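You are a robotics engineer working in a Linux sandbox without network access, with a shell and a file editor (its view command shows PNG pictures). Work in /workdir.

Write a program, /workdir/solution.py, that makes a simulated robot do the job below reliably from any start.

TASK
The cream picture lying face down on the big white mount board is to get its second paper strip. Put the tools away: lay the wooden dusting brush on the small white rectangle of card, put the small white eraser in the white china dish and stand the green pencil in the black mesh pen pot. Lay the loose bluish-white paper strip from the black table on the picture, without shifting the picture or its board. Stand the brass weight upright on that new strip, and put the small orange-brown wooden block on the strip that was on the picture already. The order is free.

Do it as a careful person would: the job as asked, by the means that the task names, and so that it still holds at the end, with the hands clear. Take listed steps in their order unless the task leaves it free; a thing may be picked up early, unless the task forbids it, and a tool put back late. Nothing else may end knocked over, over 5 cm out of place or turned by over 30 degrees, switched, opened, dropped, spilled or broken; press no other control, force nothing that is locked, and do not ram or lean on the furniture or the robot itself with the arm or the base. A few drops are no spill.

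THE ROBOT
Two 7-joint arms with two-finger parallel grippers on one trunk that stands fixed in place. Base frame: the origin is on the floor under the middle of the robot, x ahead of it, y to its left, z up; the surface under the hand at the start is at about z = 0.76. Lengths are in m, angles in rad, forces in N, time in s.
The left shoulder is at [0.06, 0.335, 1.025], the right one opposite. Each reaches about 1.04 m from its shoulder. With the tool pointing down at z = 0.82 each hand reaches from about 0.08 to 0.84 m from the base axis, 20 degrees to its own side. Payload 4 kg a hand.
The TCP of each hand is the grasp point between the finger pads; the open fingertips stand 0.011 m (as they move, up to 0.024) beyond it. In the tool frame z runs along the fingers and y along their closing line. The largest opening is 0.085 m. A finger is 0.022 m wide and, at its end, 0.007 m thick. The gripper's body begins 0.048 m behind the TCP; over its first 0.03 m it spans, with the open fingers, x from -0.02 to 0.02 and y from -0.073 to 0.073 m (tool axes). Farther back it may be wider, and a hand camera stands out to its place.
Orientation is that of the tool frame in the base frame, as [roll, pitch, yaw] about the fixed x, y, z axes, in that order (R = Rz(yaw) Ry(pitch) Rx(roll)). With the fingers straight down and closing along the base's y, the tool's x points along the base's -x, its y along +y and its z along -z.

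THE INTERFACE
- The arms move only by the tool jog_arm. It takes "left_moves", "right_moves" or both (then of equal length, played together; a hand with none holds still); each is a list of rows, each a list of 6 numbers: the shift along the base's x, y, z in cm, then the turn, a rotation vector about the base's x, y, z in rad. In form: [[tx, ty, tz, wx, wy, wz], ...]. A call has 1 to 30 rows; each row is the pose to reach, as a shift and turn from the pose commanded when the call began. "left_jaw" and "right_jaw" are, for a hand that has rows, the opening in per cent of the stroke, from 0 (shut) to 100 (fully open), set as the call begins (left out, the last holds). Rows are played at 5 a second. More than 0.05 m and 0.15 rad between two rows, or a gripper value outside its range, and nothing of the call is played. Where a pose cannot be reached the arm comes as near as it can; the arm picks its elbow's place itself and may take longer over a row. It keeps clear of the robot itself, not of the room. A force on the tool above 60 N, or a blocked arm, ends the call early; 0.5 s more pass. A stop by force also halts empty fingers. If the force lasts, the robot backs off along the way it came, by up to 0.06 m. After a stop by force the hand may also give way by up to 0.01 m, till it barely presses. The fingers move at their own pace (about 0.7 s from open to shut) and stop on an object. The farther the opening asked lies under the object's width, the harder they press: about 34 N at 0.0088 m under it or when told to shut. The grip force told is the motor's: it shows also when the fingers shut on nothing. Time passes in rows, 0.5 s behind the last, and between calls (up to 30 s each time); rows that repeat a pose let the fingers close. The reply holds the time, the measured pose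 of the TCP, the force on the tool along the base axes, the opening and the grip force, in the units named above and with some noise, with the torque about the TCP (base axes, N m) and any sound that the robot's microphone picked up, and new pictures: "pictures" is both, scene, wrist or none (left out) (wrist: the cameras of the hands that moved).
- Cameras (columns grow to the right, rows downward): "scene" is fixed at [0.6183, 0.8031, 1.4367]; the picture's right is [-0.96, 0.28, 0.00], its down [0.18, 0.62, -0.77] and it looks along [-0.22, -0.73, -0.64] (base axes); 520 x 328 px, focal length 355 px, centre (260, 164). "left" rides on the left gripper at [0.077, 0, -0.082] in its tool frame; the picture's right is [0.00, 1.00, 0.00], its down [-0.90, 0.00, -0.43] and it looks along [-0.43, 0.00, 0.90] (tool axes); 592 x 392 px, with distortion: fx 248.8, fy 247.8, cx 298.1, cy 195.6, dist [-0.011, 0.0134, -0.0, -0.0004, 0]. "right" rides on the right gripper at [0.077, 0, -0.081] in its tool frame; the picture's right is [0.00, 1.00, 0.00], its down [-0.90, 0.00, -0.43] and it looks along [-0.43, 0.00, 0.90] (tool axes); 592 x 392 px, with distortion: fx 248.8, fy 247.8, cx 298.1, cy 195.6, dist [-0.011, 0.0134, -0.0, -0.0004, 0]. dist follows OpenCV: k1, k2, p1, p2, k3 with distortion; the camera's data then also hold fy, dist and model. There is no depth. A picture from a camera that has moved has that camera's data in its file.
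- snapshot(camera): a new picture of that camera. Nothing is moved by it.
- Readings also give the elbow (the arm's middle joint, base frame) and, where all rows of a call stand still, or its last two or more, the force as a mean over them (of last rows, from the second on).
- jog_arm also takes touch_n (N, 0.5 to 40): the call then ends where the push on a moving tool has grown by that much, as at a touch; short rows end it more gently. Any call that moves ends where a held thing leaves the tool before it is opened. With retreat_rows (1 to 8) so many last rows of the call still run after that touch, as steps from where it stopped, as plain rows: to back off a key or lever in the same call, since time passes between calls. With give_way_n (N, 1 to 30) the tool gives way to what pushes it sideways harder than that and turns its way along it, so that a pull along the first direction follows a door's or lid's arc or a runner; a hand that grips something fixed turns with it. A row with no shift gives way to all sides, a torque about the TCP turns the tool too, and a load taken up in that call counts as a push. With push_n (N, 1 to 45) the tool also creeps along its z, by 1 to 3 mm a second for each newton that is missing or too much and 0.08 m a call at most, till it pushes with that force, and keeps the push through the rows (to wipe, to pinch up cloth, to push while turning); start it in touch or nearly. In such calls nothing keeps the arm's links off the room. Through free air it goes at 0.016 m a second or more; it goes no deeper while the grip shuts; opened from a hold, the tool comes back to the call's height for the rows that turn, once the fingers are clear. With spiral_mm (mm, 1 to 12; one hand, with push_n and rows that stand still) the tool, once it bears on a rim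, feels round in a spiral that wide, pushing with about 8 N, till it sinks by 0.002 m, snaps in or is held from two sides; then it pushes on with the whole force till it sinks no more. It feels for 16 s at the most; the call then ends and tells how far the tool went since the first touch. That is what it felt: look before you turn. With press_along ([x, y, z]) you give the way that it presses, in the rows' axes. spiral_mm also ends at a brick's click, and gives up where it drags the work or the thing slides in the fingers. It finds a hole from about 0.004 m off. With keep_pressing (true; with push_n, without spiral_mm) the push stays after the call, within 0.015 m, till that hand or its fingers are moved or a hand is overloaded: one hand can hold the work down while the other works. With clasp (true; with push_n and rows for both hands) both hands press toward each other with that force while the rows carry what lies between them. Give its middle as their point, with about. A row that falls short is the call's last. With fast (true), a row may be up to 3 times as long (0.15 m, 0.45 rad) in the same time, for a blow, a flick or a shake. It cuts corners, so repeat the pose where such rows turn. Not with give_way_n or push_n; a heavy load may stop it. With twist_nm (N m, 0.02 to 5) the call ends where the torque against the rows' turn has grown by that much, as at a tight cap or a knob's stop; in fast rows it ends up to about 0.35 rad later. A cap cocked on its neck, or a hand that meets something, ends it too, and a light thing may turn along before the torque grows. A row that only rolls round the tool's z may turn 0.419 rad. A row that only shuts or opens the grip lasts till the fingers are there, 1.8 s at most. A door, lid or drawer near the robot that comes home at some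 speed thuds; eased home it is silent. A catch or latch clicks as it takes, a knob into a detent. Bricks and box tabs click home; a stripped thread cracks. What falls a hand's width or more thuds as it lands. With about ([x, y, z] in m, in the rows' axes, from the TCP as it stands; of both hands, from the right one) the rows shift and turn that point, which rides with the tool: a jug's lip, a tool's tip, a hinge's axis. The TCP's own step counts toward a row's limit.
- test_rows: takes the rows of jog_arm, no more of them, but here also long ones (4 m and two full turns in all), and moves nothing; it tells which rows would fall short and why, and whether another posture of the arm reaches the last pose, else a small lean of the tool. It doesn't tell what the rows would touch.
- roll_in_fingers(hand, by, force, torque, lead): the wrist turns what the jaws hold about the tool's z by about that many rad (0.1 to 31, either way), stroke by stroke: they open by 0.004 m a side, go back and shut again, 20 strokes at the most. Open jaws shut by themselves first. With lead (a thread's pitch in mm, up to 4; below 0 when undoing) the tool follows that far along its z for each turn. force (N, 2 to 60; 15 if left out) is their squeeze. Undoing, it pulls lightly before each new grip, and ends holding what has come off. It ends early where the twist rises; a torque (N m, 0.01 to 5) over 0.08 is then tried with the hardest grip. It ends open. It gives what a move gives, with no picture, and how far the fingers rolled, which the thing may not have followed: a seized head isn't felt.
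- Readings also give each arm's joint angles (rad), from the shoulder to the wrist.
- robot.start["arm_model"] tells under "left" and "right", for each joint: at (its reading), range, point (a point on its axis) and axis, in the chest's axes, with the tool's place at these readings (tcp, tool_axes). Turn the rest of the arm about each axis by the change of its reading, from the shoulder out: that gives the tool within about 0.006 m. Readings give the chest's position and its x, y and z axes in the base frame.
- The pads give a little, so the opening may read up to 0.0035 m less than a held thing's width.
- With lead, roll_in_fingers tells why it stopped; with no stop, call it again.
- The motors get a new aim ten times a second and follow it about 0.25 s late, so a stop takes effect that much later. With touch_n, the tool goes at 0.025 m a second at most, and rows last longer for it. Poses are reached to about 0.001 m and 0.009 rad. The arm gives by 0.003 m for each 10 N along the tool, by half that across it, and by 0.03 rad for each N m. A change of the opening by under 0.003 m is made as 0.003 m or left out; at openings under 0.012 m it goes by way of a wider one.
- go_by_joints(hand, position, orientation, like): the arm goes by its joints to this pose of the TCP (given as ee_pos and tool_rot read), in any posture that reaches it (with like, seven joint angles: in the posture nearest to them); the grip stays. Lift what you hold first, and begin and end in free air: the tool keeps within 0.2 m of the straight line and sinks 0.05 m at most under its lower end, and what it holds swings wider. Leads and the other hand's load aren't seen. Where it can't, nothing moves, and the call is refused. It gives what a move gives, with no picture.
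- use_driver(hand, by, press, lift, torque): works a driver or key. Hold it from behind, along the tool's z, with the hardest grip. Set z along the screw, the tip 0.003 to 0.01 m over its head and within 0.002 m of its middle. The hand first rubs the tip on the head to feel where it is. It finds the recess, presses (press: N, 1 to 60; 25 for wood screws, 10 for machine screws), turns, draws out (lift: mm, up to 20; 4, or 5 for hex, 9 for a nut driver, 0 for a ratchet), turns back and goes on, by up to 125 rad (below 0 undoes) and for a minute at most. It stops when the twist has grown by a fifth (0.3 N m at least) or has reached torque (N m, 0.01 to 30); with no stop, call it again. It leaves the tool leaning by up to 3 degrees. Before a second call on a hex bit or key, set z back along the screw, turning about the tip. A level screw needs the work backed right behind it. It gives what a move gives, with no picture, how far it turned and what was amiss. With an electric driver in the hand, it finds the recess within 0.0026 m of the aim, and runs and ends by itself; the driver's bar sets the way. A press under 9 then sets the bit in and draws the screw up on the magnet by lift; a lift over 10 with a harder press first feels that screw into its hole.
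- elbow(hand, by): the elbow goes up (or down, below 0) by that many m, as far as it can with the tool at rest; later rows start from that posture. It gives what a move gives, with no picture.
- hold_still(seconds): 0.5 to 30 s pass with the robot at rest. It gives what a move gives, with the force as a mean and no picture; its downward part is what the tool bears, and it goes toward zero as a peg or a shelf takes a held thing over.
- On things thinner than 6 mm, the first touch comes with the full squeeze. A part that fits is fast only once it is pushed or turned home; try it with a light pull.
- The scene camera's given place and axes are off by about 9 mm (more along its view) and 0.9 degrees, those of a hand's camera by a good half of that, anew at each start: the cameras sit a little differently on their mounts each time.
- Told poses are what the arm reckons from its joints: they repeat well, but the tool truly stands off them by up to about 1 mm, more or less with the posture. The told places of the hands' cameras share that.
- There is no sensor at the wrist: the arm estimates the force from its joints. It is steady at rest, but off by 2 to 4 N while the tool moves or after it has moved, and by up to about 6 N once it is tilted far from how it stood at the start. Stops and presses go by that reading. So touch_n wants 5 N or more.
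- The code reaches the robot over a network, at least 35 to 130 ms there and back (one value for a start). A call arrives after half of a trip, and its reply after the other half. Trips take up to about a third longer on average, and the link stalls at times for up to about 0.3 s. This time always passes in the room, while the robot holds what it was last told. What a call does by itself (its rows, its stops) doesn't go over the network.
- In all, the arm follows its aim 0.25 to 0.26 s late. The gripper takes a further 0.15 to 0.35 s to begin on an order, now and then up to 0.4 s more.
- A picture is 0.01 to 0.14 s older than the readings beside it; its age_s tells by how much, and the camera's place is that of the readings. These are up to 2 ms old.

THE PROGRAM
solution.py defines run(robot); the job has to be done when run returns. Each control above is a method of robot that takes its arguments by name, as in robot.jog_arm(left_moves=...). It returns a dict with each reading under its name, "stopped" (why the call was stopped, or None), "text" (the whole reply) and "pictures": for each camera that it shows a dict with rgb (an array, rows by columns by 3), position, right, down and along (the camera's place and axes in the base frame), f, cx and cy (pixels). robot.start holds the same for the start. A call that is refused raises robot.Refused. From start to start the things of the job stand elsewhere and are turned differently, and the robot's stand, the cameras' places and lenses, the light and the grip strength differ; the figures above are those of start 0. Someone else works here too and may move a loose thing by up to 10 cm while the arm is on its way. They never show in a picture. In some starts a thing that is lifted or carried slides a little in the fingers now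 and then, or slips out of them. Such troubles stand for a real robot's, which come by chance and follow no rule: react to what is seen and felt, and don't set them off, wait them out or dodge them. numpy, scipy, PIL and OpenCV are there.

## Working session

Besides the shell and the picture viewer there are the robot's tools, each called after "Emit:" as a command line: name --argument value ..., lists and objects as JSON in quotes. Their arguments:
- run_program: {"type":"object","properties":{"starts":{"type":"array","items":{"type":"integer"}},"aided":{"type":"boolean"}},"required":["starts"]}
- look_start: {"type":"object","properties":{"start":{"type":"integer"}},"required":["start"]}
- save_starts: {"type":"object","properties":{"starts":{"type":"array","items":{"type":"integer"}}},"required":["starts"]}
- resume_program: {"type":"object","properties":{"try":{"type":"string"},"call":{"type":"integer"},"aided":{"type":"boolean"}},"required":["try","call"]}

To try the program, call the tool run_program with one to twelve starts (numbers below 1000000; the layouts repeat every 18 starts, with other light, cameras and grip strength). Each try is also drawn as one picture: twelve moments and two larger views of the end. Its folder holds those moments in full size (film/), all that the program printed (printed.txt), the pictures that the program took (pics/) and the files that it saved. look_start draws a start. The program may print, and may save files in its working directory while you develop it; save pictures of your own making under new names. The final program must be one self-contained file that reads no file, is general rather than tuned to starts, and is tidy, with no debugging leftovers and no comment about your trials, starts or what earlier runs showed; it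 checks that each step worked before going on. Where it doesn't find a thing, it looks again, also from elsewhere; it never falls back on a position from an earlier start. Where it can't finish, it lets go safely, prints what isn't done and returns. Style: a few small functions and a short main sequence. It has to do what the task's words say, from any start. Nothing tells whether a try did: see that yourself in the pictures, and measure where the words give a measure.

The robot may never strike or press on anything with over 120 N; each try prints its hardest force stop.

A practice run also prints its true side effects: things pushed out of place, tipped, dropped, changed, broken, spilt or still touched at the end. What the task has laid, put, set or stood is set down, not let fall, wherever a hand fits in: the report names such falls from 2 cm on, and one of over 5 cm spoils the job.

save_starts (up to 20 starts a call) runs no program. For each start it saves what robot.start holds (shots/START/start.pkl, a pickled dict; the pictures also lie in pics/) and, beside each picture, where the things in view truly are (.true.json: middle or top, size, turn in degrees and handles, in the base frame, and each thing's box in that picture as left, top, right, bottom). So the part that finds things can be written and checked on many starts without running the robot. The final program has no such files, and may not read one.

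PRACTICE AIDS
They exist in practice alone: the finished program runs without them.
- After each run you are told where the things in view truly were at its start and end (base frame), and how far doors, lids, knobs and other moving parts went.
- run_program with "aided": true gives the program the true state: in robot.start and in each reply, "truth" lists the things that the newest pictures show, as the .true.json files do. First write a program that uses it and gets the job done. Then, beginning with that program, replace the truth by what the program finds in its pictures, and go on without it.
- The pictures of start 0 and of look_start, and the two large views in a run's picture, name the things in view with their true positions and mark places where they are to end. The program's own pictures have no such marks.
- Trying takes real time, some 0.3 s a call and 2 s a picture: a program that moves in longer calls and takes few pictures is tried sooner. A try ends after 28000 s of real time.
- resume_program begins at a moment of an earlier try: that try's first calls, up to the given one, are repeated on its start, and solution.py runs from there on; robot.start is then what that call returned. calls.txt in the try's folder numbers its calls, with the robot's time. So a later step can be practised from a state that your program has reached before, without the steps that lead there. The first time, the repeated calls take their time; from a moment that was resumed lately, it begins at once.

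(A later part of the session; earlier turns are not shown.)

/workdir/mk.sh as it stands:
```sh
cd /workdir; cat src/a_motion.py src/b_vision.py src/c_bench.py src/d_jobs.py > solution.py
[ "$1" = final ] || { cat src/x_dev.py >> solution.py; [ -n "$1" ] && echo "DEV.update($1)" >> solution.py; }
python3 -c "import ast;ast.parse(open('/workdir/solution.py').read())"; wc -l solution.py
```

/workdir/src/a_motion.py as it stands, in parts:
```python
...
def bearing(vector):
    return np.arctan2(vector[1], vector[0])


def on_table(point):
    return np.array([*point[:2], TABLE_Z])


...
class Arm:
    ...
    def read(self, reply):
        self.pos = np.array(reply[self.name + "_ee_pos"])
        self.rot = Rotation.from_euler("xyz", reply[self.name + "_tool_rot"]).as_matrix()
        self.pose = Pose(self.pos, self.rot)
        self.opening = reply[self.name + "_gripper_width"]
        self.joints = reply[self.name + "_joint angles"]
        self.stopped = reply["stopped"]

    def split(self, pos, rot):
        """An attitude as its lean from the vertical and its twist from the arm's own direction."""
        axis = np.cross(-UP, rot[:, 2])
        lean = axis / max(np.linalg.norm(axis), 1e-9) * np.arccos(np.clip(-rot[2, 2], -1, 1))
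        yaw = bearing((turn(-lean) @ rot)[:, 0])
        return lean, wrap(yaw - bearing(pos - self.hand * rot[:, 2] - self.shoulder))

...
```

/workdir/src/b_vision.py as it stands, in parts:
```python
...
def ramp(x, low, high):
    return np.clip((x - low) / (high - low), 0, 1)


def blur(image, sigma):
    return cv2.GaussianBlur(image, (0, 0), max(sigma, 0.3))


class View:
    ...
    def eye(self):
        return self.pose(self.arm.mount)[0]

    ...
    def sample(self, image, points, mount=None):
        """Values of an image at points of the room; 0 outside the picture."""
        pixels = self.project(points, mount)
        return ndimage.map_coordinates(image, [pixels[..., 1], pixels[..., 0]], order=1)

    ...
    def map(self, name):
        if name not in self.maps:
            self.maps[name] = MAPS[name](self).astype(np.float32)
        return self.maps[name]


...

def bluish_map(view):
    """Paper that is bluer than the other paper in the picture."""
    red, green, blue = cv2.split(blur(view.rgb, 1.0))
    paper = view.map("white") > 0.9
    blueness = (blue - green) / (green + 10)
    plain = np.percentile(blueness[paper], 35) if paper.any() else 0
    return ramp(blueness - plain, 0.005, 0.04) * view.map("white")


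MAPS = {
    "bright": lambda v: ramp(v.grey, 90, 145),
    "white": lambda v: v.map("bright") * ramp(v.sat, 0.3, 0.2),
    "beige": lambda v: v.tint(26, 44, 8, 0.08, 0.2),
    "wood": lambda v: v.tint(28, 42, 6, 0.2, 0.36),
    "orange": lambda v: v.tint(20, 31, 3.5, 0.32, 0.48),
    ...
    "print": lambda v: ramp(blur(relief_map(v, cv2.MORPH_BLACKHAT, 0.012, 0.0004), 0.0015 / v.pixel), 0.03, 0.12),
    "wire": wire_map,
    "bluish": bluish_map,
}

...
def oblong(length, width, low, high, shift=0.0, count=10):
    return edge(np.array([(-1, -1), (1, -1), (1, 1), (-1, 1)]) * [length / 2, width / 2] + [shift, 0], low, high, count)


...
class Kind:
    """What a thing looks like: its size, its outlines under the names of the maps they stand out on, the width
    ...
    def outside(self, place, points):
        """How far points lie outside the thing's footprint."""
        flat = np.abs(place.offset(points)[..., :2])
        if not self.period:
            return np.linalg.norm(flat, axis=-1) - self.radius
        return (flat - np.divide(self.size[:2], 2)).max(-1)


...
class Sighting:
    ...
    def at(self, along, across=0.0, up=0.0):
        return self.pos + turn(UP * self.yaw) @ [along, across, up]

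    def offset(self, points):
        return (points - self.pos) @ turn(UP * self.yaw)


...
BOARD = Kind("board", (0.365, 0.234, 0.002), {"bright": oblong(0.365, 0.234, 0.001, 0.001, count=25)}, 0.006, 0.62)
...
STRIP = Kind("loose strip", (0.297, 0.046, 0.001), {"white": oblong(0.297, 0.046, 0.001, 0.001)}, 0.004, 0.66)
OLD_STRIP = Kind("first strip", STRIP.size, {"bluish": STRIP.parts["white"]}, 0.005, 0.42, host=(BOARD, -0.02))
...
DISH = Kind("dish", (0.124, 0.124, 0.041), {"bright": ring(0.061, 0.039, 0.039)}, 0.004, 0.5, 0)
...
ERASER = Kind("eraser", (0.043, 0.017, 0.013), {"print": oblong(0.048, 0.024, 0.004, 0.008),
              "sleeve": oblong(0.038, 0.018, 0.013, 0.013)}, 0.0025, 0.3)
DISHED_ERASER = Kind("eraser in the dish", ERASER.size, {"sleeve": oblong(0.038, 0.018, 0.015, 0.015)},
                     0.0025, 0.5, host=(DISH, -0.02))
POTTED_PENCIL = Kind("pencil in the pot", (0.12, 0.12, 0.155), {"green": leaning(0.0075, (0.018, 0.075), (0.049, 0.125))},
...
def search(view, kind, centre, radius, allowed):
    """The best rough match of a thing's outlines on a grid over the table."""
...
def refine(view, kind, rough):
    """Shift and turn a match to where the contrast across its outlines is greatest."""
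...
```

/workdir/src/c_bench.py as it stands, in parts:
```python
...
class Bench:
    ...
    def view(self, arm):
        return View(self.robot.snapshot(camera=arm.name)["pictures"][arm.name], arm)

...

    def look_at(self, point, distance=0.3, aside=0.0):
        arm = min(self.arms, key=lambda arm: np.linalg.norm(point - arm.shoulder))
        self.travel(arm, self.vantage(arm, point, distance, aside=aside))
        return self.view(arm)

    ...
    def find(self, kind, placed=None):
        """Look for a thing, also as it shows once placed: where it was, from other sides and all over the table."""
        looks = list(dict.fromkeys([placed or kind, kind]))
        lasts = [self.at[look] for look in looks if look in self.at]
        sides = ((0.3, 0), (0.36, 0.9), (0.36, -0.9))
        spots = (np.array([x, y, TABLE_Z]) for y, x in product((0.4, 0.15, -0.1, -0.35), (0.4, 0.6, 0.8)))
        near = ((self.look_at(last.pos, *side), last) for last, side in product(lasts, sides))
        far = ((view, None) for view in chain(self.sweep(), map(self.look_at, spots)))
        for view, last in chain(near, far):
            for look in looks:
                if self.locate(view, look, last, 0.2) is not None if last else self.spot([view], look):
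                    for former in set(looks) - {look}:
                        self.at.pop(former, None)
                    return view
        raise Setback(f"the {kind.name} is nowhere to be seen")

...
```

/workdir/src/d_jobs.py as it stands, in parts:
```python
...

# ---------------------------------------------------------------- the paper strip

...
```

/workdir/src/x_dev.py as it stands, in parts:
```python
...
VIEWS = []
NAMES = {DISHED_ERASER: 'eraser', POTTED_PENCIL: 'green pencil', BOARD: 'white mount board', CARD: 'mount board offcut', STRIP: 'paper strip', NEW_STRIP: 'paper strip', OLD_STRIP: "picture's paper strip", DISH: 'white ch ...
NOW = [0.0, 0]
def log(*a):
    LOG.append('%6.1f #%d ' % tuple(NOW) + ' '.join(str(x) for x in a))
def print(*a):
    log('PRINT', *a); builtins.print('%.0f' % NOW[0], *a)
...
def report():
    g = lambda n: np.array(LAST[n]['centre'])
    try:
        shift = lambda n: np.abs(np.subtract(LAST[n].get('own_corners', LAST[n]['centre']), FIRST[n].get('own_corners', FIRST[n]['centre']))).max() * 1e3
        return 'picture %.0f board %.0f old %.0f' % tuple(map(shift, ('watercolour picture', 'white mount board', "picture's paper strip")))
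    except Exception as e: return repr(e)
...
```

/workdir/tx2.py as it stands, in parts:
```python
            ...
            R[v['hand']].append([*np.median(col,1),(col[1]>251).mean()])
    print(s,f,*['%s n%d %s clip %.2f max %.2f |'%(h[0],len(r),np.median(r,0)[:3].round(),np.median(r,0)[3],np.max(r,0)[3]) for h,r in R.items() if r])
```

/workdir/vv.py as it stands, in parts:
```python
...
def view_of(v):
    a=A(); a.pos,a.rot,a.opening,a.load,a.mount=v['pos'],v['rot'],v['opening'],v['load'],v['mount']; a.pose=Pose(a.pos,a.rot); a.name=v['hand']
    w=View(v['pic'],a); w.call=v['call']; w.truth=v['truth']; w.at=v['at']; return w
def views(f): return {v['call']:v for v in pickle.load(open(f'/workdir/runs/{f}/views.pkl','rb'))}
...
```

```bash
cd /workdir && cp -r src old/src_v3 && python3 - <<'E'
p='src/b_vision.py'; s=open(p).read()
s=s.replace('''def bluish_map(view):
    """Paper that is bluer than the other paper in the picture."""
    red, green, blue = cv2.split(blur(view.rgb, 1.0))
    paper = view.map("white") > 0.9
    blueness = (blue - green) / (green + 10)
    plain = np.percentile(blueness[paper], 35) if paper.any() else 0
    return ramp(blueness - plain, 0.005, 0.04) * view.map("white")
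''','''def detail_map(view):
    """Sharp edges and print, as against smooth shading."""
    fine, coarse = (blur(np.log(view.grey + 20), grain / view.pixel) for grain in (0.0006, 0.002))
    return ramp(blur(np.abs(fine - coarse), 0.003 / view.pixel), 0.018, 0.038)


def bluish_map(view):
    """Paper that is bluer than the other paper in the picture; glare has no colour to go by."""
    _, green, blue = cv2.split(blur(view.rgb, 1.0))
    paper = view.map("white") * ramp(blur(view.picture["rgb"][..., 1].astype(np.float32), 1.0), 254, 251)
    blueness = (blue - green) / (green + 10)
    plain = np.percentile(blueness[paper > 0.9], 35) if paper.max() > 0.9 else 0
    return ramp(blueness - plain, 0.005, 0.04) * paper
''')
s=s.replace('''    "wire": wire_map,
''','''    "wire": wire_map,
    "detail": detail_map,
''')
s=s.replace('''DISHED_ERASER = Kind("eraser in the dish", ERASER.size, {"sleeve": oblong(0.038, 0.018, 0.015, 0.015)},
                     0.0025, 0.5, host=(DISH, -0.02))''','''DISHED_ERASER = Kind("eraser in the dish", ERASER.size, {"detail": oblong(0.05, 0.028, 0.012, 0.012)},
                     0.005, 0.3, host=(DISH, -0.03))''')
open(p,'w').write(s)
p='src/c_bench.py'; s=open(p).read()
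s=s.replace('''    def look_at(self, point, distance=0.3, aside=0.0):
        arm = min(self.arms, key=lambda arm: np.linalg.norm(point - arm.shoulder))
''','''    def look_at(self, point, distance=0.3, aside=0.0, far_hand=False):
        arm = sorted(self.arms, key=lambda arm: np.linalg.norm(point - arm.shoulder))[far_hand]
''')
s=s.replace("sides = ((0.3, 0), (0.36, 0.9), (0.36, -0.9))","sides = ((0.3, 0), (0.36, 0, True), (0.36, 0.9), (0.36, -0.9))")
open(p,'w').write(s)
E
cat > ts.py <<'E'
# strips on the picture: score and error in all saved views, old and new map
import sys,glob,pickle,numpy as np
from vv import *
def old(view):
    red, green, blue = cv2.split(blur(view.rgb, 1.0))
    paper = view.map("white") > 0.9
    blueness = (blue - green) / (green + 10)
    plain = np.percentile(blueness[paper], 35) if paper.any() else 0
    return ramp(blueness - plain, 0.005, 0.04) * view.map("white")
MAPS['old']=old
KO=Kind('o',STRIP.size,{'old':STRIP.parts['white']},0.005,0.42)
for f in sys.argv[1:]:
    V=views(f)
    for c,v in V.items():
        t=v['truth']
        if 'board' not in v['at'] or "picture's paper strip" not in t or v['load']: continue
        w=view_of(v)
        if w.eye[2]<1.0: continue
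        B=Sighting(*v['at']['board'])
        for name in ("picture's paper strip",'paper strip'):
            if name not in t: continue
            T=Sighting(on_table(t[name]['centre']),bearing(np.subtract(*t[name]['own_corners'][:2])))
            if BOARD.outside(B,T.pos)>0: continue
            pts=np.array([T.at(a) for a in np.linspace(-.14,.14,15)])
            if (w.sample(w.clear,pts)>0.99).mean()<0.7: continue
            clip=(w.sample(v['pic']['rgb'][...,1].astype('f4'),np.array([B.at(a,b) for a in np.linspace(-.14,.14,15) for b in np.linspace(-.08,.08,9)]))>251).mean()
            if clip<0.02: continue
            o=''
            for k in (KO,OLD_STRIP):
                s=refine(w,k,search(w,k,T.pos,0.1,lambda P:abs(T.offset(P)[...,1])<0.035))
                o+=' | %.2f e %4.0f %3.0f'%(s.score,*(T.offset(s.pos)[:2]*1e3))
            print(f[9:],c,v['hand'][0],name[:3],'clip %.2f'%clip,o)
E
python3 ts.py 024_start42 024_start50 024_start47 016_start13 016_start12 015_start14 023_start16 017_start18 010_start1 023_start23 2>&1 | cut -c1-100
```

```text
42 16 l pic clip 0.51  | 0.47 e   -1  -0 | 0.34 e   -2  -0
42 72 l pic clip 0.94  | 0.08 e   19 -34 | 0.15 e   81   3
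42 74 l pic clip 0.93  | 0.06 e   19 -32 | 0.23 e   81   2
42 76 l pic clip 0.73  | 0.39 e   22 -35 | 0.43 e   -1  -1
42 99 l pic clip 0.66  | 0.31 e   21   1 | 0.42 e    1   1
42 99 l pap clip 0.66  | 0.33 e   26   2 | 0.31 e   -0  -3
42 101 l pic clip 0.95  | 0.00 e   22  34 | 0.21 e   81   3
42 101 l pap clip 0.95  | 0.00 e   40  13 | 0.17 e  -44 -37
42 103 l pic clip 0.94  | 0.00 e    1  35 | 0.28 e   -1  -3
42 103 l pap clip 0.94  | 0.00 e  102  35 | 0.19 e    1 -41
42 117 l pic clip 0.55  | 0.33 e   21 -35 | 0.33 e    0  -1
42 121 l pic clip 0.73  | 0.30 e   23 -35 | 0.19 e   28   2
42 121 l pap clip 0.73  | 0.06 e    2  10 | 0.23 e  -53  32
42 127 l pic clip 0.63  | 0.43 e   22   2 | 0.51 e    1   1
42 127 l pap clip 0.63  | 0.35 e    1   3 | 0.39 e    1  -0
42 129 l pic clip 0.76  | 0.01 e  -72 -33 | 0.15 e   97  -2
42 177 l pic clip 0.69  | 0.32 e   21   2 | 0.47 e    0   1
42 177 l pap clip 0.69  | 0.29 e   24   4 | 0.27 e   -0  -1
42 179 l pic clip 0.93  | 0.00 e    1  35 | 0.19 e   28   2
42 179 l pap clip 0.93  | 0.00 e  102  35 | 0.16 e  -70   8
42 181 l pic clip 0.51  | 0.62 e   -1   1 | 0.84 e   -1   1
42 181 l pap clip 0.51  | 0.57 e   -2   2 | 0.72 e   -1   1
42 197 l pic clip 0.96  | 0.00 e    1  35 | 0.20 e   95 -35
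42 197 l pap clip 0.96  | 0.00 e  102  35 | 0.15 e  -43 -35
42 199 l pic clip 0.94  | 0.06 e   20 -31 | 0.23 e   81   4
42 199 l pap clip 0.94  | 0.05 e  -29  34 | 0.18 e  -44 -36
42 201 l pic clip 0.95  | 0.00 e  -99  24 | 0.34 e   -1  -3
42 201 l pap clip 0.95  | 0.00 e  -97 -30 | 0.23 e    2 -40
42 209 l pic clip 0.62  | 0.22 e   21 -35 | 0.29 e   -2  -1
42 213 l pic clip 0.22  | 0.46 e   -3   1 | 0.39 e   -4   1
42 213 l pap clip 0.22  | 0.51 e   -3   1 | 0.61 e   -1   0
42 234 l pic clip 0.42  | 0.48 e   23   3 | 0.18 e  -63 -10
42 234 l pap clip 0.42  | 0.46 e   -0   2 | 0.41 e  -39   2
50 13 r pic clip 0.77  | 0.07 e  -36 -33 | 0.12 e  -45   2
50 16 l pic clip 0.57  | 0.15 e    7   3 | 0.03 e    8   3
50 93 l pic clip 0.13  | 0.53 e   -0  -1 | 0.43 e   -1  -1
50 93 l pap clip 0.13  | 0.52 e   -1  -2 | 0.43 e   -1  -2
50 110 l pic clip 0.07  | 0.56 e    0  -1 | 0.48 e    0  -1
50 110 l pap clip 0.07  | 0.41 e   -1  -1 | 0.38 e   -1  -1
50 120 r pic clip 0.19  | 0.15 e   63 -36 | 0.12 e  -86 -34
50 124 r pic clip 0.27  | 0.11 e   64 -34 | 0.16 e   82   4
47 69 l pic clip 0.15  | 0.71 e    0   1 | 0.76 e    1   1
47 109 l pic clip 0.15  | 0.72 e    1   0 | 0.79 e    1   0
47 109 l pap clip 0.15  | 0.61 e   -1   1 | 0.54 e   -0   1
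47 111 l pic clip 0.27  | 0.30 e   -0   3 | 0.40 e    0   1
47 142 l pic clip 0.12  | 0.74 e    1   0 | 0.81 e    2   1
47 142 l pap clip 0.12  | 0.65 e   -0   1 | 0.67 e   -1   1
13 16 l pic clip 0.68  | 0.05 e   -0   3 | 0.10 e   -1   4
13 34 l pic clip 0.25  | 0.31 e   25   1 | 0.23 e    2   9
13 51 l pic clip 0.83  | 0.03 e   40  -0 | 0.07 e   40  -2
13 74 l pic clip 0.61  | 0.19 e  -43   2 | 0.41 e  -44   1
13 107 l pic clip 0.61  | 0.45 e    0   1 | 0.41 e   -3  -2
13 107 l pap clip 0.61  | 0.30 e    1  -0 | 0.43 e  -41  -3
13 124 l pic clip 0.15  | 0.73 e    0   1 | 0.77 e    1   1
13 124 l pap clip 0.15  | 0.58 e    0   0 | 0.66 e    0   0
13 148 l pic clip 0.05  | 0.23 e   33   1 | 0.23 e   33   0
13 148 l pap clip 0.05  | 0.17 e   38  -2 | 0.17 e   38  -2
13 156 l pic clip 0.24  | 0.65 e    0   0 | 0.27 e  -47 -22
13 156 l pap clip 0.24  | 0.57 e   -0   0 | 0.06 e  -44  38
13 158 l pic clip 0.16  | 0.68 e    0   1 | 0.53 e    1   0
13 158 l pap clip 0.16  | 0.60 e    0   0 | 0.52 e    0  -0
12 13 r pic clip 0.66  | 0.08 e   10  18 | 0.16 e  -40  -5
12 36 r pic clip 0.48  | 0.10 e  -98  -9 | 0.27 e   -6  -1
12 108 l pic clip 0.03  | 0.33 e   -4  -1 | 0.27 e   -5  -1
14 54 l pic clip 0.73  | 0.19 e   -3   6 | 0.30 e   -4   8
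14 132 l pic clip 0.15  | 0.56 e   -2   0 | 0.61 e   -2   0
14 132 l pap clip 0.15  | 0.69 e    0   0 | 0.74 e    0   0
14 150 l pic clip 0.18  | 0.52 e   -2   0 | 0.57 e   -2   0
14 150 l pap clip 0.18  | 0.62 e   -0  -0 | 0.69 e   -0  -0
14 152 l pic clip 0.24  | 0.49 e   -3   0 | 0.52 e   -4   0
14 152 l pap clip 0.24  | 0.58 e   -1  -0 | 0.70 e   -0  -0
14 196 l pic clip 0.70  | 0.18 e  -99   1 | 0.29 e   82  -6
14 196 l pap clip 0.70  | 0.13 e    1  -0 | 0.31 e  -76   6
16 18 l pic clip 0.78  | 0.03 e   -1  -7 | 0.19 e   -3  -5
16 152 l pic clip 0.13  | 0.50 e   -1  -1 | 0.60 e   -0  -1
16 152 l pap clip 0.13  | 0.59 e   -1  -0 | 0.69 e   -1  -1
18 36 r pic clip 0.52  | 0.35 e   -2   1 | 0.46 e   -2   0
18 142 l pic clip 0.33  | 0.31 e   -1   1 | 0.22 e  -44   1
18 142 l pap clip 0.33  | 0.35 e   -3  -1 | 0.32 e  -39  -0
1 54 l pic clip 0.60  | 0.26 e  -42 -42 | 0.26 e    0  -7
1 120 r pic clip 0.43  | 0.39 e   32 -39 | 0.24 e   35  -2
```

```bash
cd /workdir && python3 - <<'E'
p='src/b_vision.py'; s=open(p).read()
a=s.index('def bluish_map'); b=s.index('MAPS = {')
s=s[:a]+'''def bluish_map(view):
    """Paper that is bluer than the other paper in the picture; glare has no colour to go by."""
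    _, green, blue = cv2.split(blur(view.rgb, 1.0))
    paper = view.map("white") > 0.9
    blueness = (blue - green) / (green + 10)
    plain = np.percentile(blueness[paper], 35) if paper.any() else 0
    glare = ramp(blur(view.picture["rgb"][..., 1].astype(np.float32), 1.0), 251, 254)
    return ramp(blueness - plain, 0.005, 0.04) * view.map("white") * (1 - glare)


'''+s[b:]
open(p,'w').write(s)
E
python3 ts.py 024_start42 024_start50 024_start47 016_start13 016_start12 015_start14 023_start16 017_start18 010_start1 023_start23 2>&1 | awk '$8>0.3 || $13>0.3' | cut -c1-100
```

```text
42 16 l pic clip 0.51  | 0.47 e   -1  -0 | 0.43 e   -1  -0
42 76 l pic clip 0.73  | 0.39 e   22 -35 | 0.29 e    1   0
42 99 l pic clip 0.66  | 0.31 e   21   1 | 0.19 e    2   1
42 99 l pap clip 0.66  | 0.33 e   26   2 | 0.15 e    1   3
42 117 l pic clip 0.55  | 0.33 e   21 -35 | 0.07 e   25   3
42 127 l pic clip 0.63  | 0.43 e   22   2 | 0.40 e    1   1
42 127 l pap clip 0.63  | 0.35 e    1   3 | 0.28 e    2   0
42 177 l pic clip 0.69  | 0.32 e   21   2 | 0.23 e    1   2
42 181 l pic clip 0.51  | 0.62 e   -1   1 | 0.77 e   -1   1
42 181 l pap clip 0.51  | 0.57 e   -2   2 | 0.68 e   -1   1
42 213 l pic clip 0.22  | 0.46 e   -3   1 | 0.47 e   -3   1
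42 213 l pap clip 0.22  | 0.51 e   -3   1 | 0.62 e   -1   1
42 234 l pic clip 0.42  | 0.48 e   23   3 | 0.42 e   -0   2
42 234 l pap clip 0.42  | 0.46 e   -0   2 | 0.52 e   -0   1
50 93 l pic clip 0.13  | 0.53 e   -0  -1 | 0.53 e   -0  -1
50 93 l pap clip 0.13  | 0.52 e   -1  -2 | 0.52 e   -1  -2
50 110 l pic clip 0.07  | 0.56 e    0  -1 | 0.56 e    0  -1
50 110 l pap clip 0.07  | 0.41 e   -1  -1 | 0.41 e   -1  -1
47 69 l pic clip 0.15  | 0.71 e    0   1 | 0.75 e    1   1
47 109 l pic clip 0.15  | 0.72 e    1   0 | 0.78 e    1   0
47 109 l pap clip 0.15  | 0.61 e   -1   1 | 0.53 e   -0   1
47 111 l pic clip 0.27  | 0.30 e   -0   3 | 0.31 e    1   1
47 142 l pic clip 0.12  | 0.74 e    1   0 | 0.80 e    2   1
47 142 l pap clip 0.12  | 0.65 e   -0   1 | 0.66 e   -0   1
13 34 l pic clip 0.25  | 0.31 e   25   1 | 0.37 e    1   1
13 74 l pic clip 0.61  | 0.19 e  -43   2 | 0.38 e  -43   1
13 107 l pic clip 0.61  | 0.45 e    0   1 | 0.45 e    0   0
13 124 l pic clip 0.15  | 0.73 e    0   1 | 0.80 e    1   0
13 124 l pap clip 0.15  | 0.58 e    0   0 | 0.63 e    0   0
13 156 l pic clip 0.24  | 0.65 e    0   0 | 0.73 e    0   0
13 156 l pap clip 0.24  | 0.57 e   -0   0 | 0.65 e   -0  -0
13 158 l pic clip 0.16  | 0.68 e    0   1 | 0.78 e    1   0
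13 158 l pap clip 0.16  | 0.60 e    0   0 | 0.67 e    0   0
12 108 l pic clip 0.03  | 0.33 e   -4  -1 | 0.33 e   -4  -2
14 132 l pic clip 0.15  | 0.56 e   -2   0 | 0.59 e   -2   0
14 132 l pap clip 0.15  | 0.69 e    0   0 | 0.72 e    0   0
14 150 l pic clip 0.18  | 0.52 e   -2   0 | 0.54 e   -2   0
14 150 l pap clip 0.18  | 0.62 e   -0  -0 | 0.66 e   -0  -0
14 152 l pic clip 0.24  | 0.49 e   -3   0 | 0.49 e   -3   0
14 152 l pap clip 0.24  | 0.58 e   -1  -0 | 0.65 e   -0  -0
16 152 l pic clip 0.13  | 0.50 e   -1  -1 | 0.53 e    0  -1
16 152 l pap clip 0.13  | 0.59 e   -1  -0 | 0.63 e   -1  -1
18 36 r pic clip 0.52  | 0.35 e   -2   1 | 0.35 e   -2   0
18 142 l pic clip 0.33  | 0.31 e   -1   1 | 0.31 e   -1   1
18 142 l pap clip 0.33  | 0.35 e   -3  -1 | 0.34 e   -3  -2
1 120 r pic clip 0.43  | 0.39 e   32 -39 | 0.23 e   35  -2
```

```bash
cd /workdir && bash mk.sh
```

```text
1115 solution.py
```

Emit:
run_program --starts '[42,49,36,37,38,39]' --aided true

```text
start 42: the program ran to its end; ended at 342 s after 158 calls; force stops 0; side effects: none; picture: runs/025_start42/film.png
truly, at the start (base frame, m): flat dusting brush middle [0.308, 0.22, 0.765], turned 0.0 degrees; mount board offcut middle [0.754, 0.301, 0.761], turned -124.0 degrees; eraser middle [0.326, 0.086, 0.767], turned -142.0 degrees; white china dish middle [0.397, -0.459, 0.781], turned -175.0 degrees; green pencil middle [0.581, 0.281, 0.764], turned -79.0 degrees; pen pot middle [0.731, 0.031, 0.809], turned -120.0 degrees; paper strip middle [0.33, -0.23, 0.76], its own corners [[0.302, -0.082, 0.76], [0.312, -0.379, 0.76], [0.358, -0.378, 0.761], [0.348, -0.081, 0.761]], 100% lying open; watercolour picture middle [0.375, 0.17, 0.761], its own corners [[0.287, 0.309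, 0.762], [0.298, 0.026, 0.762], [0.462, 0.032, 0.762], [0.451, 0.315, 0.762]], 100% lying open; brass paper weight middle [0.439, -0.179, 0.782], turned 59.0 degrees; pine offcut middle [0.568, 0.079, 0.767], turned 172.0 degrees; picture's paper strip middle [0.432, 0.18, 0.762], its own corners [[0.403, 0.328, 0.763], [0.415, 0.031, 0.763], [0.461, 0.033, 0.762], [0.449, 0.33, 0.762]], 100% lying open; white mount board middle [0.376, 0.168, 0.761], turned -88.0 degrees; near turn button middle [0.54, -0.333, 0.792], turned to 0.0 degrees (shut 0.0, open 90.0); left turn button middle [0.653, -0.131, 0.792], turned to 0.0 degrees (shut 0.0, open 90.0); third length of tape middle [0.414, 0.492, 0.775], its own corners [[0.4, 0.501, 0.761], [0.43, 0.49, 0.761], [0.431, 0.491, 0.79], [0.4, 0.5, 0.79]], 18% lying open; aluminium ruler middle [0.572, 0.433, 0.764], turned -88.0 degrees
truly, at the end (base frame, m): flat dusting brush middle [0.756, 0.298, 0.766], turned -34.0 degrees; mount board offcut middle [0.754, 0.301, 0.761], turned -124.0 degrees; eraser middle [0.398, -0.459, 0.771], turned 165.0 degrees; white china dish middle [0.397, -0.459, 0.781], turned -175.0 degrees; green pencil middle [0.735, 0.018, 0.833], turned 106.0 degrees; pen pot middle [0.731, 0.031, 0.809], turned -120.0 degrees; paper strip middle [0.363, 0.169, 0.761], its own corners [[0.336, 0.317, 0.762], [0.345, 0.02, 0.763], [0.391, 0.022, 0.763], [0.382, 0.319, 0.763]], 100% lying open; watercolour picture middle [0.375, 0.17, 0.761], its own corners [[0.287, 0.309, 0.762], [0.298, 0.026, 0.762], [0.462, 0.032, 0.762], [0.451, 0.315, 0.762]], 100% lying open; brass paper weight middle [0.367, 0.17, 0.783], turned 55.0 degrees; pine offcut middle [0.433, 0.179, 0.768], turned 92.0 degrees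; picture's paper strip middle [0.432, 0.18, 0.762], its own corners [[0.403, 0.328, 0.763], [0.415, 0.031, 0.763], [0.462, 0.033, 0.762], [0.449, 0.33, 0.762]], 100% lying open; fourth length of tape middle [0.399, 0.518, 0.775], its own corners [[0.406, 0.534, 0.761], [0.399, 0.502, 0.761], [0.4, 0.501, 0.79], [0.407, 0.534, 0.79]], 19% lying open; opened tape roll middle [0.421, 0.514, 0.775], turned -90.0 degrees; second length of tape middle [0.442, 0.504, 0.775], its own corners [[0.431, 0.49, 0.761], [0.445, 0.523, 0.761], [0.446, 0.519, 0.79], [0.432, 0.491, 0.79]], 19% lying open; third length of tape middle [0.414, 0.492, 0.775], its own corners [[0.4, 0.501, 0.761], [0.43, 0.49, 0.761], [0.431, 0.491, 0.79], [0.4, 0.5, 0.79]], 18% lying open; bone folder middle [0.325, -0.75, 0.763], turned 78.0 degrees
truly, parts that move: near turn button turns from 0 (shut) to 90 (open) degrees: 0 at the start, 0 to 0 on the way, 0 at the end; left turn button turns from 0 (shut) to 90 (open) degrees: 0 at the start, 0 to 0 on the way, 0 at the end; right turn button turns from 0 (shut) to 90 (open) degrees: 0 at the start, 0 to 0 on the way, 0 at the end; far turn button turns from 0 (shut) to 90 (open) degrees: 0 at the start, 0 to 0 on the way, 0 at the end
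342 All done.

start 49: the program ran to its end; ended at 368 s after 191 calls; force stops 0; side effects: none; picture: runs/025_start49/film.png
truly, at the start (base frame, m): flat dusting brush middle [0.308, 0.32, 0.765], turned 0.0 degrees; mount board offcut middle [0.642, 0.267, 0.761], turned 100.0 degrees; eraser middle [0.37, 0.195, 0.767], turned 98.0 degrees; white china dish middle [0.278, -0.365, 0.781], turned 5.0 degrees; green pencil middle [0.768, 0.415, 0.764], turned -147.0 degrees; pen pot middle [0.768, 0.121, 0.809], turned -60.0 degrees; paper strip middle [0.33, -0.13, 0.76], its own corners [[0.302, 0.018, 0.76], [0.312, -0.279, 0.76], [0.358, -0.278, 0.761], [0.348, 0.019, 0.761]], 100% lying open; watercolour picture middle [0.375, 0.27, 0.761], its own corners [[0.287, 0.409, 0.762], [0.298, 0.126, 0.762], [0.462, 0.132, 0.762], [0.451, 0.415, 0.762]], 100% lying open; brass paper weight middle [0.476, -0.042, 0.782], turned 104.0 degrees; pine offcut middle [0.501, 0.028, 0.767], turned 1.0 degrees; picture's paper strip middle [0.432, 0.28, 0.762], its own corners [[0.403, 0.428, 0.763], [0.415, 0.131, 0.763], [0.462, 0.133, 0.762], [0.449, 0.43, 0.762]], 100% lying open; near turn button middle [0.541, -0.233, 0.792], turned to 0.0 degrees (shut 0.0, open 90.0); left turn button middle [0.653, -0.031, 0.792], turned to 0.0 degrees (shut 0.0, open 90.0); filler sheet middle [0.665, -0.221, 0.785], its own corners [[0.57, -0.066, 0.785], [0.57, -0.376, 0.785], [0.76, -0.376, 0.785], [0.76, -0.066, 0.785]], 100% lying open; white window mat middle [0.665, -0.221, 0.784], turned -90.0 degrees; pine picture frame middle [0.665, -0.221, 0.775], turned -90.0 degrees
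truly, at the end (base frame, m): flat dusting brush middle [0.642, 0.267, 0.766], turned 11.0 degrees; mount board offcut middle [0.642, 0.267, 0.761], turned 100.0 degrees; eraser middle [0.283, -0.363, 0.771], turned 0.0 degrees; white china dish middle [0.278, -0.365, 0.781], turned 5.0 degrees; green pencil middle [0.768, 0.105, 0.836], turned -87.0 degrees; pen pot middle [0.768, 0.121, 0.809], turned -60.0 degrees; paper strip middle [0.353, 0.263, 0.763], its own corners [[0.328, 0.41, 0.762], [0.332, 0.114, 0.763], [0.379, 0.115, 0.763], [0.374, 0.41, 0.762]], 100% lying open; watercolour picture middle [0.375, 0.27, 0.761], its own corners [[0.287, 0.409, 0.762], [0.298, 0.126, 0.762], [0.462, 0.132, 0.762], [0.451, 0.415, 0.762]], 100% lying open; brass paper weight middle [0.357, 0.262, 0.783], turned 104.0 degrees; pine offcut middle [0.431, 0.281, 0.768], turned 92.0 degrees; picture's paper strip middle [0.432, 0.28, 0.762], its own corners [[0.403, 0.428, 0.763], [0.415, 0.131, 0.763], [0.461, 0.133, 0.762], [0.449, 0.43, 0.762]], 100% lying open; opened tape roll middle [0.421, 0.614, 0.775], turned -90.0 degrees; second length of tape middle [0.442, 0.604, 0.775], its own corners [[0.431, 0.59, 0.761], [0.445, 0.623, 0.761], [0.446, 0.619, 0.79], [0.432, 0.591, 0.79]], 19% lying open; first length of tape middle [0.427, 0.633, 0.776], its own corners [[0.445, 0.623, 0.761], [0.406, 0.634, 0.764], [0.405, 0.634, 0.79], [0.445, 0.619, 0.79]], 18% lying open; bone folder middle [0.325, -0.65, 0.763], turned 78.0 degrees; aluminium ruler middle [0.572, 0.533, 0.764], turned -88.0 degrees
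truly, parts that move: near turn button turns from 0 (shut) to 90 (open) degrees: 0 at the start, 0 to 0 on the way, 0 at the end; left turn button turns from 0 (shut) to 90 (open) degrees: 0 at the start, 0 to 0 on the way, 0 at the end; right turn button turns from 0 (shut) to 90 (open) degrees: 0 at the start, 0 to 0 on the way, 0 at the end; far turn button turns from 0 (shut) to 90 (open) degrees: 0 at the start, 0 to 0 on the way, 0 at the end
355 Trying again to stand the pencil in the pot: the pencil is not where it was.
368 All done.

start 36: the program ran to its end; ended at 304 s after 150 calls; force stops 0; side effects: none; picture: runs/025_start36/film.png
truly, at the start (base frame, m): flat dusting brush middle [0.308, 0.27, 0.765], turned 0.0 degrees; mount board offcut middle [0.755, 0.253, 0.761], turned 163.0 degrees; eraser middle [0.357, 0.175, 0.767], turned -4.0 degrees; white china dish middle [0.441, -0.295, 0.781], turned -168.0 degrees; green pencil middle [0.613, 0.406, 0.764], turned -11.0 degrees; pen pot middle [0.686, 0.048, 0.809], turned 148.0 degrees; paper strip middle [0.33, -0.18, 0.76], its own corners [[0.302, -0.032, 0.76], [0.312, -0.329, 0.76], [0.358, -0.328, 0.761], [0.348, -0.031, 0.761]], 100% lying open; watercolour picture middle [0.375, 0.22, 0.761], its own corners [[0.287, 0.359, 0.762], [0.298, 0.076, 0.762], [0.462, 0.082, 0.762], [0.451, 0.365, 0.762]], 100% lying open; brass paper weight middle [0.583, 0.036, 0.782], turned -160.0 degrees; pine offcut middle [0.645, -0.033, 0.767], turned -1.0 degrees; picture's paper strip middle [0.432, 0.23, 0.762], its own corners [[0.403, 0.378, 0.763], [0.415, 0.081, 0.763], [0.462, 0.083, 0.762], [0.449, 0.38, 0.762]], 100% lying open; white mount board middle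 [0.376, 0.218, 0.761], turned -88.0 degrees; near turn button middle [0.54, -0.283, 0.792], turned to 0.0 degrees (shut 0.0, open 90.0); third length of tape middle [0.414, 0.542, 0.775], its own corners [[0.4, 0.551, 0.761], [0.43, 0.54, 0.761], [0.431, 0.541, 0.79], [0.4, 0.55, 0.79]], 18% lying open; aluminium ruler middle [0.572, 0.483, 0.764], turned -88.0 degrees; left turn button middle [0.653, -0.081, 0.792], turned to 0.0 degrees (shut 0.0, open 90.0)
truly, at the end (base frame, m): flat dusting brush middle [0.757, 0.254, 0.766], turned 72.0 degrees; mount board offcut middle [0.755, 0.253, 0.761], turned 163.0 degrees; eraser middle [0.443, -0.297, 0.771], turned 0.0 degrees; white china dish middle [0.441, -0.295, 0.781], turned -168.0 degrees; green pencil middle [0.694, 0.034, 0.835], turned -64.0 degrees; pen pot middle [0.686, 0.048, 0.809], turned 148.0 degrees; paper strip middle [0.363, 0.22, 0.761], its own corners [[0.332, 0.367, 0.762], [0.346, 0.071, 0.763], [0.393, 0.073, 0.763], [0.379, 0.369, 0.763]], 100% lying open; watercolour picture middle [0.375, 0.22, 0.761], its own corners [[0.287, 0.359, 0.762], [0.298, 0.076, 0.762], [0.462, 0.082, 0.762], [0.451, 0.365, 0.762]], 100% lying open; brass paper weight middle [0.364, 0.221, 0.783], turned 24.0 degrees; pine offcut middle [0.432, 0.229, 0.768], turned -87.0 degrees; picture's paper strip middle [0.432, 0.23, 0.762], its own corners [[0.402, 0.378, 0.763], [0.415, 0.081, 0.763], [0.462, 0.083, 0.762], [0.449, 0.38, 0.762]], 100% lying open; opened tape roll middle [0.421, 0.564, 0.775], turned -90.0 degrees; third length of tape middle [0.414, 0.542, 0.775], its own corners [[0.4, 0.551, 0.761], [0.43, 0.54, 0.761], [0.431, 0.541, 0.79], [0.4, 0.55, 0.79]], 18% lying open; second length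 of tape middle [0.442, 0.554, 0.775], its own corners [[0.431, 0.54, 0.761], [0.445, 0.573, 0.761], [0.446, 0.569, 0.79], [0.432, 0.541, 0.79]], 19% lying open; bone folder middle [0.325, -0.7, 0.763], turned 78.0 degrees; aluminium ruler middle [0.572, 0.483, 0.764], turned -88.0 degrees
truly, parts that move: near turn button turns from 0 (shut) to 90 (open) degrees: 0 at the start, 0 to 0 on the way, 0 at the end; left turn button turns from 0 (shut) to 90 (open) degrees: 0 at the start, 0 to 0 on the way, 0 at the end; right turn button turns from 0 (shut) to 90 (open) degrees: 0 at the start, 0 to 0 on the way, 0 at the end; far turn button turns from 0 (shut) to 90 (open) degrees: 0 at the start, 0 to 0 on the way, 0 at the end
304 All done.

start 37: the program ran to its end; ended at 310 s after 148 calls; force stops 0; side effects: none; picture: runs/025_start37/film.png
truly, at the start (base frame, m): flat dusting brush middle [0.358, 0.32, 0.765], turned 0.0 degrees; mount board offcut middle [0.716, 0.282, 0.761], turned -5.0 degrees; eraser middle [0.397, 0.191, 0.767], turned -162.0 degrees; white china dish middle [0.495, -0.179, 0.781], turned -16.0 degrees; green pencil middle [0.573, 0.353, 0.764], turned -80.0 degrees; pen pot middle [0.775, 0.096, 0.809], turned 51.0 degrees; paper strip middle [0.38, -0.13, 0.76], its own corners [[0.352, 0.018, 0.76], [0.362, -0.279, 0.76], [0.408, -0.278, 0.761], [0.398, 0.019, 0.761]], 100% lying open; watercolour picture middle [0.425, 0.27, 0.761], its own corners [[0.337, 0.409, 0.762], [0.348, 0.126, 0.762], [0.512, 0.132, 0.762], [0.501, 0.415, 0.762]], 100% lying open; brass paper weight middle [0.473, -0.016, 0.782], turned 175.0 degrees; pine offcut middle [0.639, 0.03, 0.767], turned -127.0 degrees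; picture's paper strip middle [0.482, 0.28, 0.762], its own corners [[0.453, 0.428, 0.763], [0.465, 0.131, 0.763], [0.512, 0.133, 0.762], [0.499, 0.43, 0.762]], 100% lying open; near turn button middle [0.591, -0.233, 0.792], turned to 0.0 degrees (shut 0.0, open 90.0); left turn button middle [0.703, -0.031, 0.792], turned to 0.0 degrees (shut 0.0, open 90.0); white mount board middle [0.426, 0.268, 0.761], turned -88.0 degrees
truly, at the end (base frame, m): flat dusting brush middle [0.718, 0.279, 0.766], turned -95.0 degrees; mount board offcut middle [0.716, 0.282, 0.761], turned -5.0 degrees; eraser middle [0.494, -0.179, 0.771], turned -180.0 degrees; white china dish middle [0.495, -0.179, 0.781], turned -16.0 degrees; green pencil middle [0.786, 0.088, 0.833], turned 140.0 degrees; pen pot middle [0.775, 0.096, 0.809], turned 51.0 degrees; paper strip middle [0.411, 0.268, 0.762], its own corners [[0.383, 0.415, 0.762], [0.394, 0.119, 0.763], [0.44, 0.121, 0.763], [0.429, 0.416, 0.762]], 100% lying open; watercolour picture middle [0.425, 0.27, 0.761], its own corners [[0.337, 0.409, 0.762], [0.348, 0.126, 0.762], [0.512, 0.132, 0.762], [0.501, 0.415, 0.762]], 100% lying open; brass paper weight middle [0.412, 0.267, 0.783], turned -137.0 degrees; pine offcut middle [0.482, 0.279, 0.768], turned -88.0 degrees; picture's paper strip middle [0.482, 0.28, 0.762], its own corners [[0.453, 0.428, 0.763], [0.465, 0.131, 0.763], [0.511, 0.133, 0.762], [0.499, 0.43, 0.762]], 100% lying open; opened tape roll middle [0.471, 0.614, 0.775], turned -90.0 degrees; first length of tape middle [0.477, 0.633, 0.776], its own corners [[0.495, 0.623, 0.761], [0.456, 0.634, 0.764], [0.455, 0.634, 0.79], [0.495, 0.619, 0.79]], 18% lying open; second length of tape middle [0.492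, 0.604, 0.775], its own corners [[0.481, 0.59, 0.761], [0.495, 0.623, 0.761], [0.496, 0.619, 0.79], [0.482, 0.591, 0.79]], 19% lying open; bone folder middle [0.375, -0.65, 0.763], turned 78.0 degrees; aluminium ruler middle [0.622, 0.533, 0.764], turned -88.0 degrees
truly, parts that move: near turn button turns from 0 (shut) to 90 (open) degrees: 0 at the start, 0 to 0 on the way, 0 at the end; left turn button turns from 0 (shut) to 90 (open) degrees: 0 at the start, 0 to 0 on the way, 0 at the end; far turn button turns from 0 (shut) to 90 (open) degrees: 0 at the start, 0 to 0 on the way, 0 at the end
310 All done.

start 38: the program ran to its end; ended at 300 s after 148 calls; force stops 0; side effects: none; picture: runs/025_start38/film.png
truly, at the start (base frame, m): flat dusting brush middle [0.358, 0.37, 0.765], turned 0.0 degrees; mount board offcut middle [0.739, 0.444, 0.761], turned 45.0 degrees; eraser middle [0.373, 0.242, 0.767], turned 78.0 degrees; white china dish middle [0.505, -0.14, 0.781], turned -90.0 degrees; green pencil middle [0.621, 0.26, 0.764], turned 71.0 degrees; pen pot middle [0.788, 0.201, 0.809], turned -114.0 degrees; paper strip middle [0.38, -0.08, 0.76], its own corners [[0.352, 0.068, 0.76], [0.362, -0.229, 0.76], [0.408, -0.228, 0.761], [0.398, 0.069, 0.761]], 100% lying open; watercolour picture middle [0.425, 0.32, 0.761], its own corners [[0.337, 0.459, 0.762], [0.348, 0.176, 0.763], [0.512, 0.182, 0.762], [0.501, 0.465, 0.762]], 100% lying open; brass paper weight middle [0.586, 0.082, 0.782], turned -68.0 degrees; pine offcut middle [0.752, 0.306, 0.767], turned 36.0 degrees; picture's paper strip middle [0.482, 0.33, 0.762], its own corners [[0.453, 0.478, 0.763], [0.465, 0.181, 0.763], [0.512, 0.183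, 0.762], [0.499, 0.48, 0.762]], 100% lying open; white mount board middle [0.426, 0.318, 0.761], turned -88.0 degrees; near turn button middle [0.591, -0.183, 0.792], turned to 0.0 degrees (shut 0.0, open 90.0); left turn button middle [0.703, 0.019, 0.792], turned to 0.0 degrees (shut 0.0, open 90.0); third length of tape middle [0.464, 0.642, 0.775], its own corners [[0.45, 0.651, 0.761], [0.48, 0.64, 0.761], [0.481, 0.641, 0.79], [0.45, 0.65, 0.79]], 18% lying open; second length of tape middle [0.492, 0.654, 0.775], its own corners [[0.481, 0.64, 0.761], [0.495, 0.673, 0.761], [0.496, 0.669, 0.79], [0.482, 0.641, 0.79]], 19% lying open
truly, at the end (base frame, m): flat dusting brush middle [0.738, 0.445, 0.766], turned -46.0 degrees; mount board offcut middle [0.739, 0.444, 0.761], turned 45.0 degrees; eraser middle [0.505, -0.141, 0.771], turned 180.0 degrees; white china dish middle [0.505, -0.14, 0.781], turned -90.0 degrees; green pencil middle [0.803, 0.194, 0.836], turned -28.0 degrees; pen pot middle [0.788, 0.201, 0.809], turned -114.0 degrees; paper strip middle [0.41, 0.318, 0.762], its own corners [[0.378, 0.464, 0.762], [0.397, 0.168, 0.763], [0.443, 0.171, 0.763], [0.424, 0.467, 0.762]], 100% lying open; watercolour picture middle [0.425, 0.32, 0.761], its own corners [[0.337, 0.459, 0.762], [0.348, 0.176, 0.762], [0.512, 0.182, 0.762], [0.501, 0.465, 0.762]], 100% lying open; brass paper weight middle [0.412, 0.317, 0.783], turned -6.0 degrees; pine offcut middle [0.48, 0.331, 0.768], turned 92.0 degrees; picture's paper strip middle [0.482, 0.33, 0.762], its own corners [[0.453, 0.478, 0.763], [0.465, 0.181, 0.763], [0.512, 0.183, 0.762], [0.499, 0.48, 0.762]], 100% lying open; bone folder middle [0.375, -0.6, 0.763], turned 78.0 degrees; third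 length of tape middle [0.464, 0.642, 0.775], its own corners [[0.45, 0.651, 0.761], [0.48, 0.64, 0.761], [0.481, 0.641, 0.79], [0.45, 0.65, 0.79]], 18% lying open; opened tape roll middle [0.471, 0.664, 0.775], turned -90.0 degrees; second length of tape middle [0.492, 0.654, 0.775], its own corners [[0.481, 0.64, 0.761], [0.495, 0.673, 0.761], [0.496, 0.669, 0.79], [0.482, 0.641, 0.79]], 19% lying open; aluminium ruler middle [0.622, 0.583, 0.764], turned -88.0 degrees
truly, parts that move: near turn button turns from 0 (shut) to 90 (open) degrees: 0 at the start, 0 to 0 on the way, 0 at the end; left turn button turns from 0 (shut) to 90 (open) degrees: 0 at the start, 0 to 0 on the way, 0 at the end; far turn button turns from 0 (shut) to 90 (open) degrees: 0 at the start, 0 to 0 on the way, 0 at the end
300 All done.

start 39: the program ran to its end; ended at 306 s after 152 calls; force stops 0; side effects: none; picture: runs/025_start39/film.png
truly, at the start (base frame, m): flat dusting brush middle [0.408, 0.27, 0.765], turned 0.0 degrees; mount board offcut middle [0.771, 0.345, 0.761], turned 5.0 degrees; eraser middle [0.431, 0.185, 0.767], turned 133.0 degrees; white china dish middle [0.53, -0.291, 0.781], turned -1.0 degrees; green pencil middle [0.739, 0.112, 0.764], turned 86.0 degrees; pen pot middle [0.857, 0.113, 0.809], turned 160.0 degrees; paper strip middle [0.43, -0.18, 0.76], its own corners [[0.402, -0.032, 0.76], [0.412, -0.329, 0.76], [0.458, -0.328, 0.761], [0.448, -0.031, 0.761]], 100% lying open; watercolour picture middle [0.475, 0.22, 0.761], its own corners [[0.387, 0.359, 0.762], [0.398, 0.076, 0.762], [0.562, 0.082, 0.762], [0.551, 0.365, 0.762]], 100% lying open; brass paper weight middle [0.535, -0.02, 0.782], turned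 -54.0 degrees; pine offcut middle [0.667, 0.217, 0.767], turned -117.0 degrees; picture's paper strip middle [0.532, 0.23, 0.762], its own corners [[0.503, 0.378, 0.763], [0.515, 0.081, 0.763], [0.561, 0.083, 0.762], [0.549, 0.38, 0.762]], 100% lying open; white mount board middle [0.476, 0.218, 0.761], turned -88.0 degrees; third length of tape middle [0.514, 0.542, 0.775], its own corners [[0.5, 0.551, 0.761], [0.53, 0.54, 0.761], [0.531, 0.541, 0.79], [0.5, 0.55, 0.79]], 18% lying open; second length of tape middle [0.542, 0.554, 0.775], its own corners [[0.531, 0.54, 0.761], [0.545, 0.573, 0.761], [0.546, 0.569, 0.79], [0.532, 0.541, 0.79]], 19% lying open; fourth length of tape middle [0.499, 0.568, 0.775], its own corners [[0.506, 0.584, 0.761], [0.499, 0.552, 0.761], [0.5, 0.551, 0.79], [0.507, 0.584, 0.79]], 19% lying open; opened tape roll middle [0.521, 0.564, 0.775], turned -90.0 degrees
truly, at the end (base frame, m): flat dusting brush middle [0.771, 0.344, 0.766], turned -84.0 degrees; mount board offcut middle [0.771, 0.345, 0.761], turned 5.0 degrees; eraser middle [0.536, -0.289, 0.771], turned 0.0 degrees; white china dish middle [0.53, -0.291, 0.781], turned -1.0 degrees; green pencil middle [0.863, 0.098, 0.836], turned -59.0 degrees; pen pot middle [0.857, 0.113, 0.809], turned 160.0 degrees; paper strip middle [0.459, 0.221, 0.761], its own corners [[0.429, 0.368, 0.762], [0.443, 0.071, 0.763], [0.489, 0.073, 0.763], [0.476, 0.37, 0.763]], 100% lying open; watercolour picture middle [0.473, 0.22, 0.761], its own corners [[0.385, 0.357, 0.762], [0.397, 0.075, 0.762], [0.561, 0.082, 0.762], [0.549, 0.364, 0.762]], 100% lying open; brass paper weight middle [0.46, 0.221, 0.783], turned -7.0 degrees; pine offcut middle [0.531, 0.229, 0.768], turned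 92.0 degrees; picture's paper strip middle [0.531, 0.23, 0.762], its own corners [[0.501, 0.377, 0.763], [0.514, 0.08, 0.763], [0.56, 0.082, 0.762], [0.547, 0.379, 0.762]], 100% lying open; third length of tape middle [0.514, 0.542, 0.775], its own corners [[0.5, 0.551, 0.761], [0.53, 0.54, 0.761], [0.531, 0.541, 0.79], [0.5, 0.55, 0.79]], 18% lying open; opened tape roll middle [0.521, 0.564, 0.775], turned -90.0 degrees; second length of tape middle [0.542, 0.554, 0.775], its own corners [[0.531, 0.54, 0.761], [0.545, 0.573, 0.761], [0.546, 0.569, 0.79], [0.532, 0.541, 0.79]], 19% lying open; bone folder middle [0.425, -0.7, 0.763], turned 78.0 degrees; aluminium ruler middle [0.672, 0.483, 0.764], turned -88.0 degrees
truly, parts that move: near turn button turns from 0 (shut) to 90 (open) degrees: 0 at the start, 0 to 0 on the way, 0 at the end; left turn button turns from 0 (shut) to 90 (open) degrees: 0 at the start, 0 to 0 on the way, 0 at the end; far turn button turns from 0 (shut) to 90 (open) degrees: 0 at the start, 0 to 0 on the way, 0 at the end
306 All done.
```

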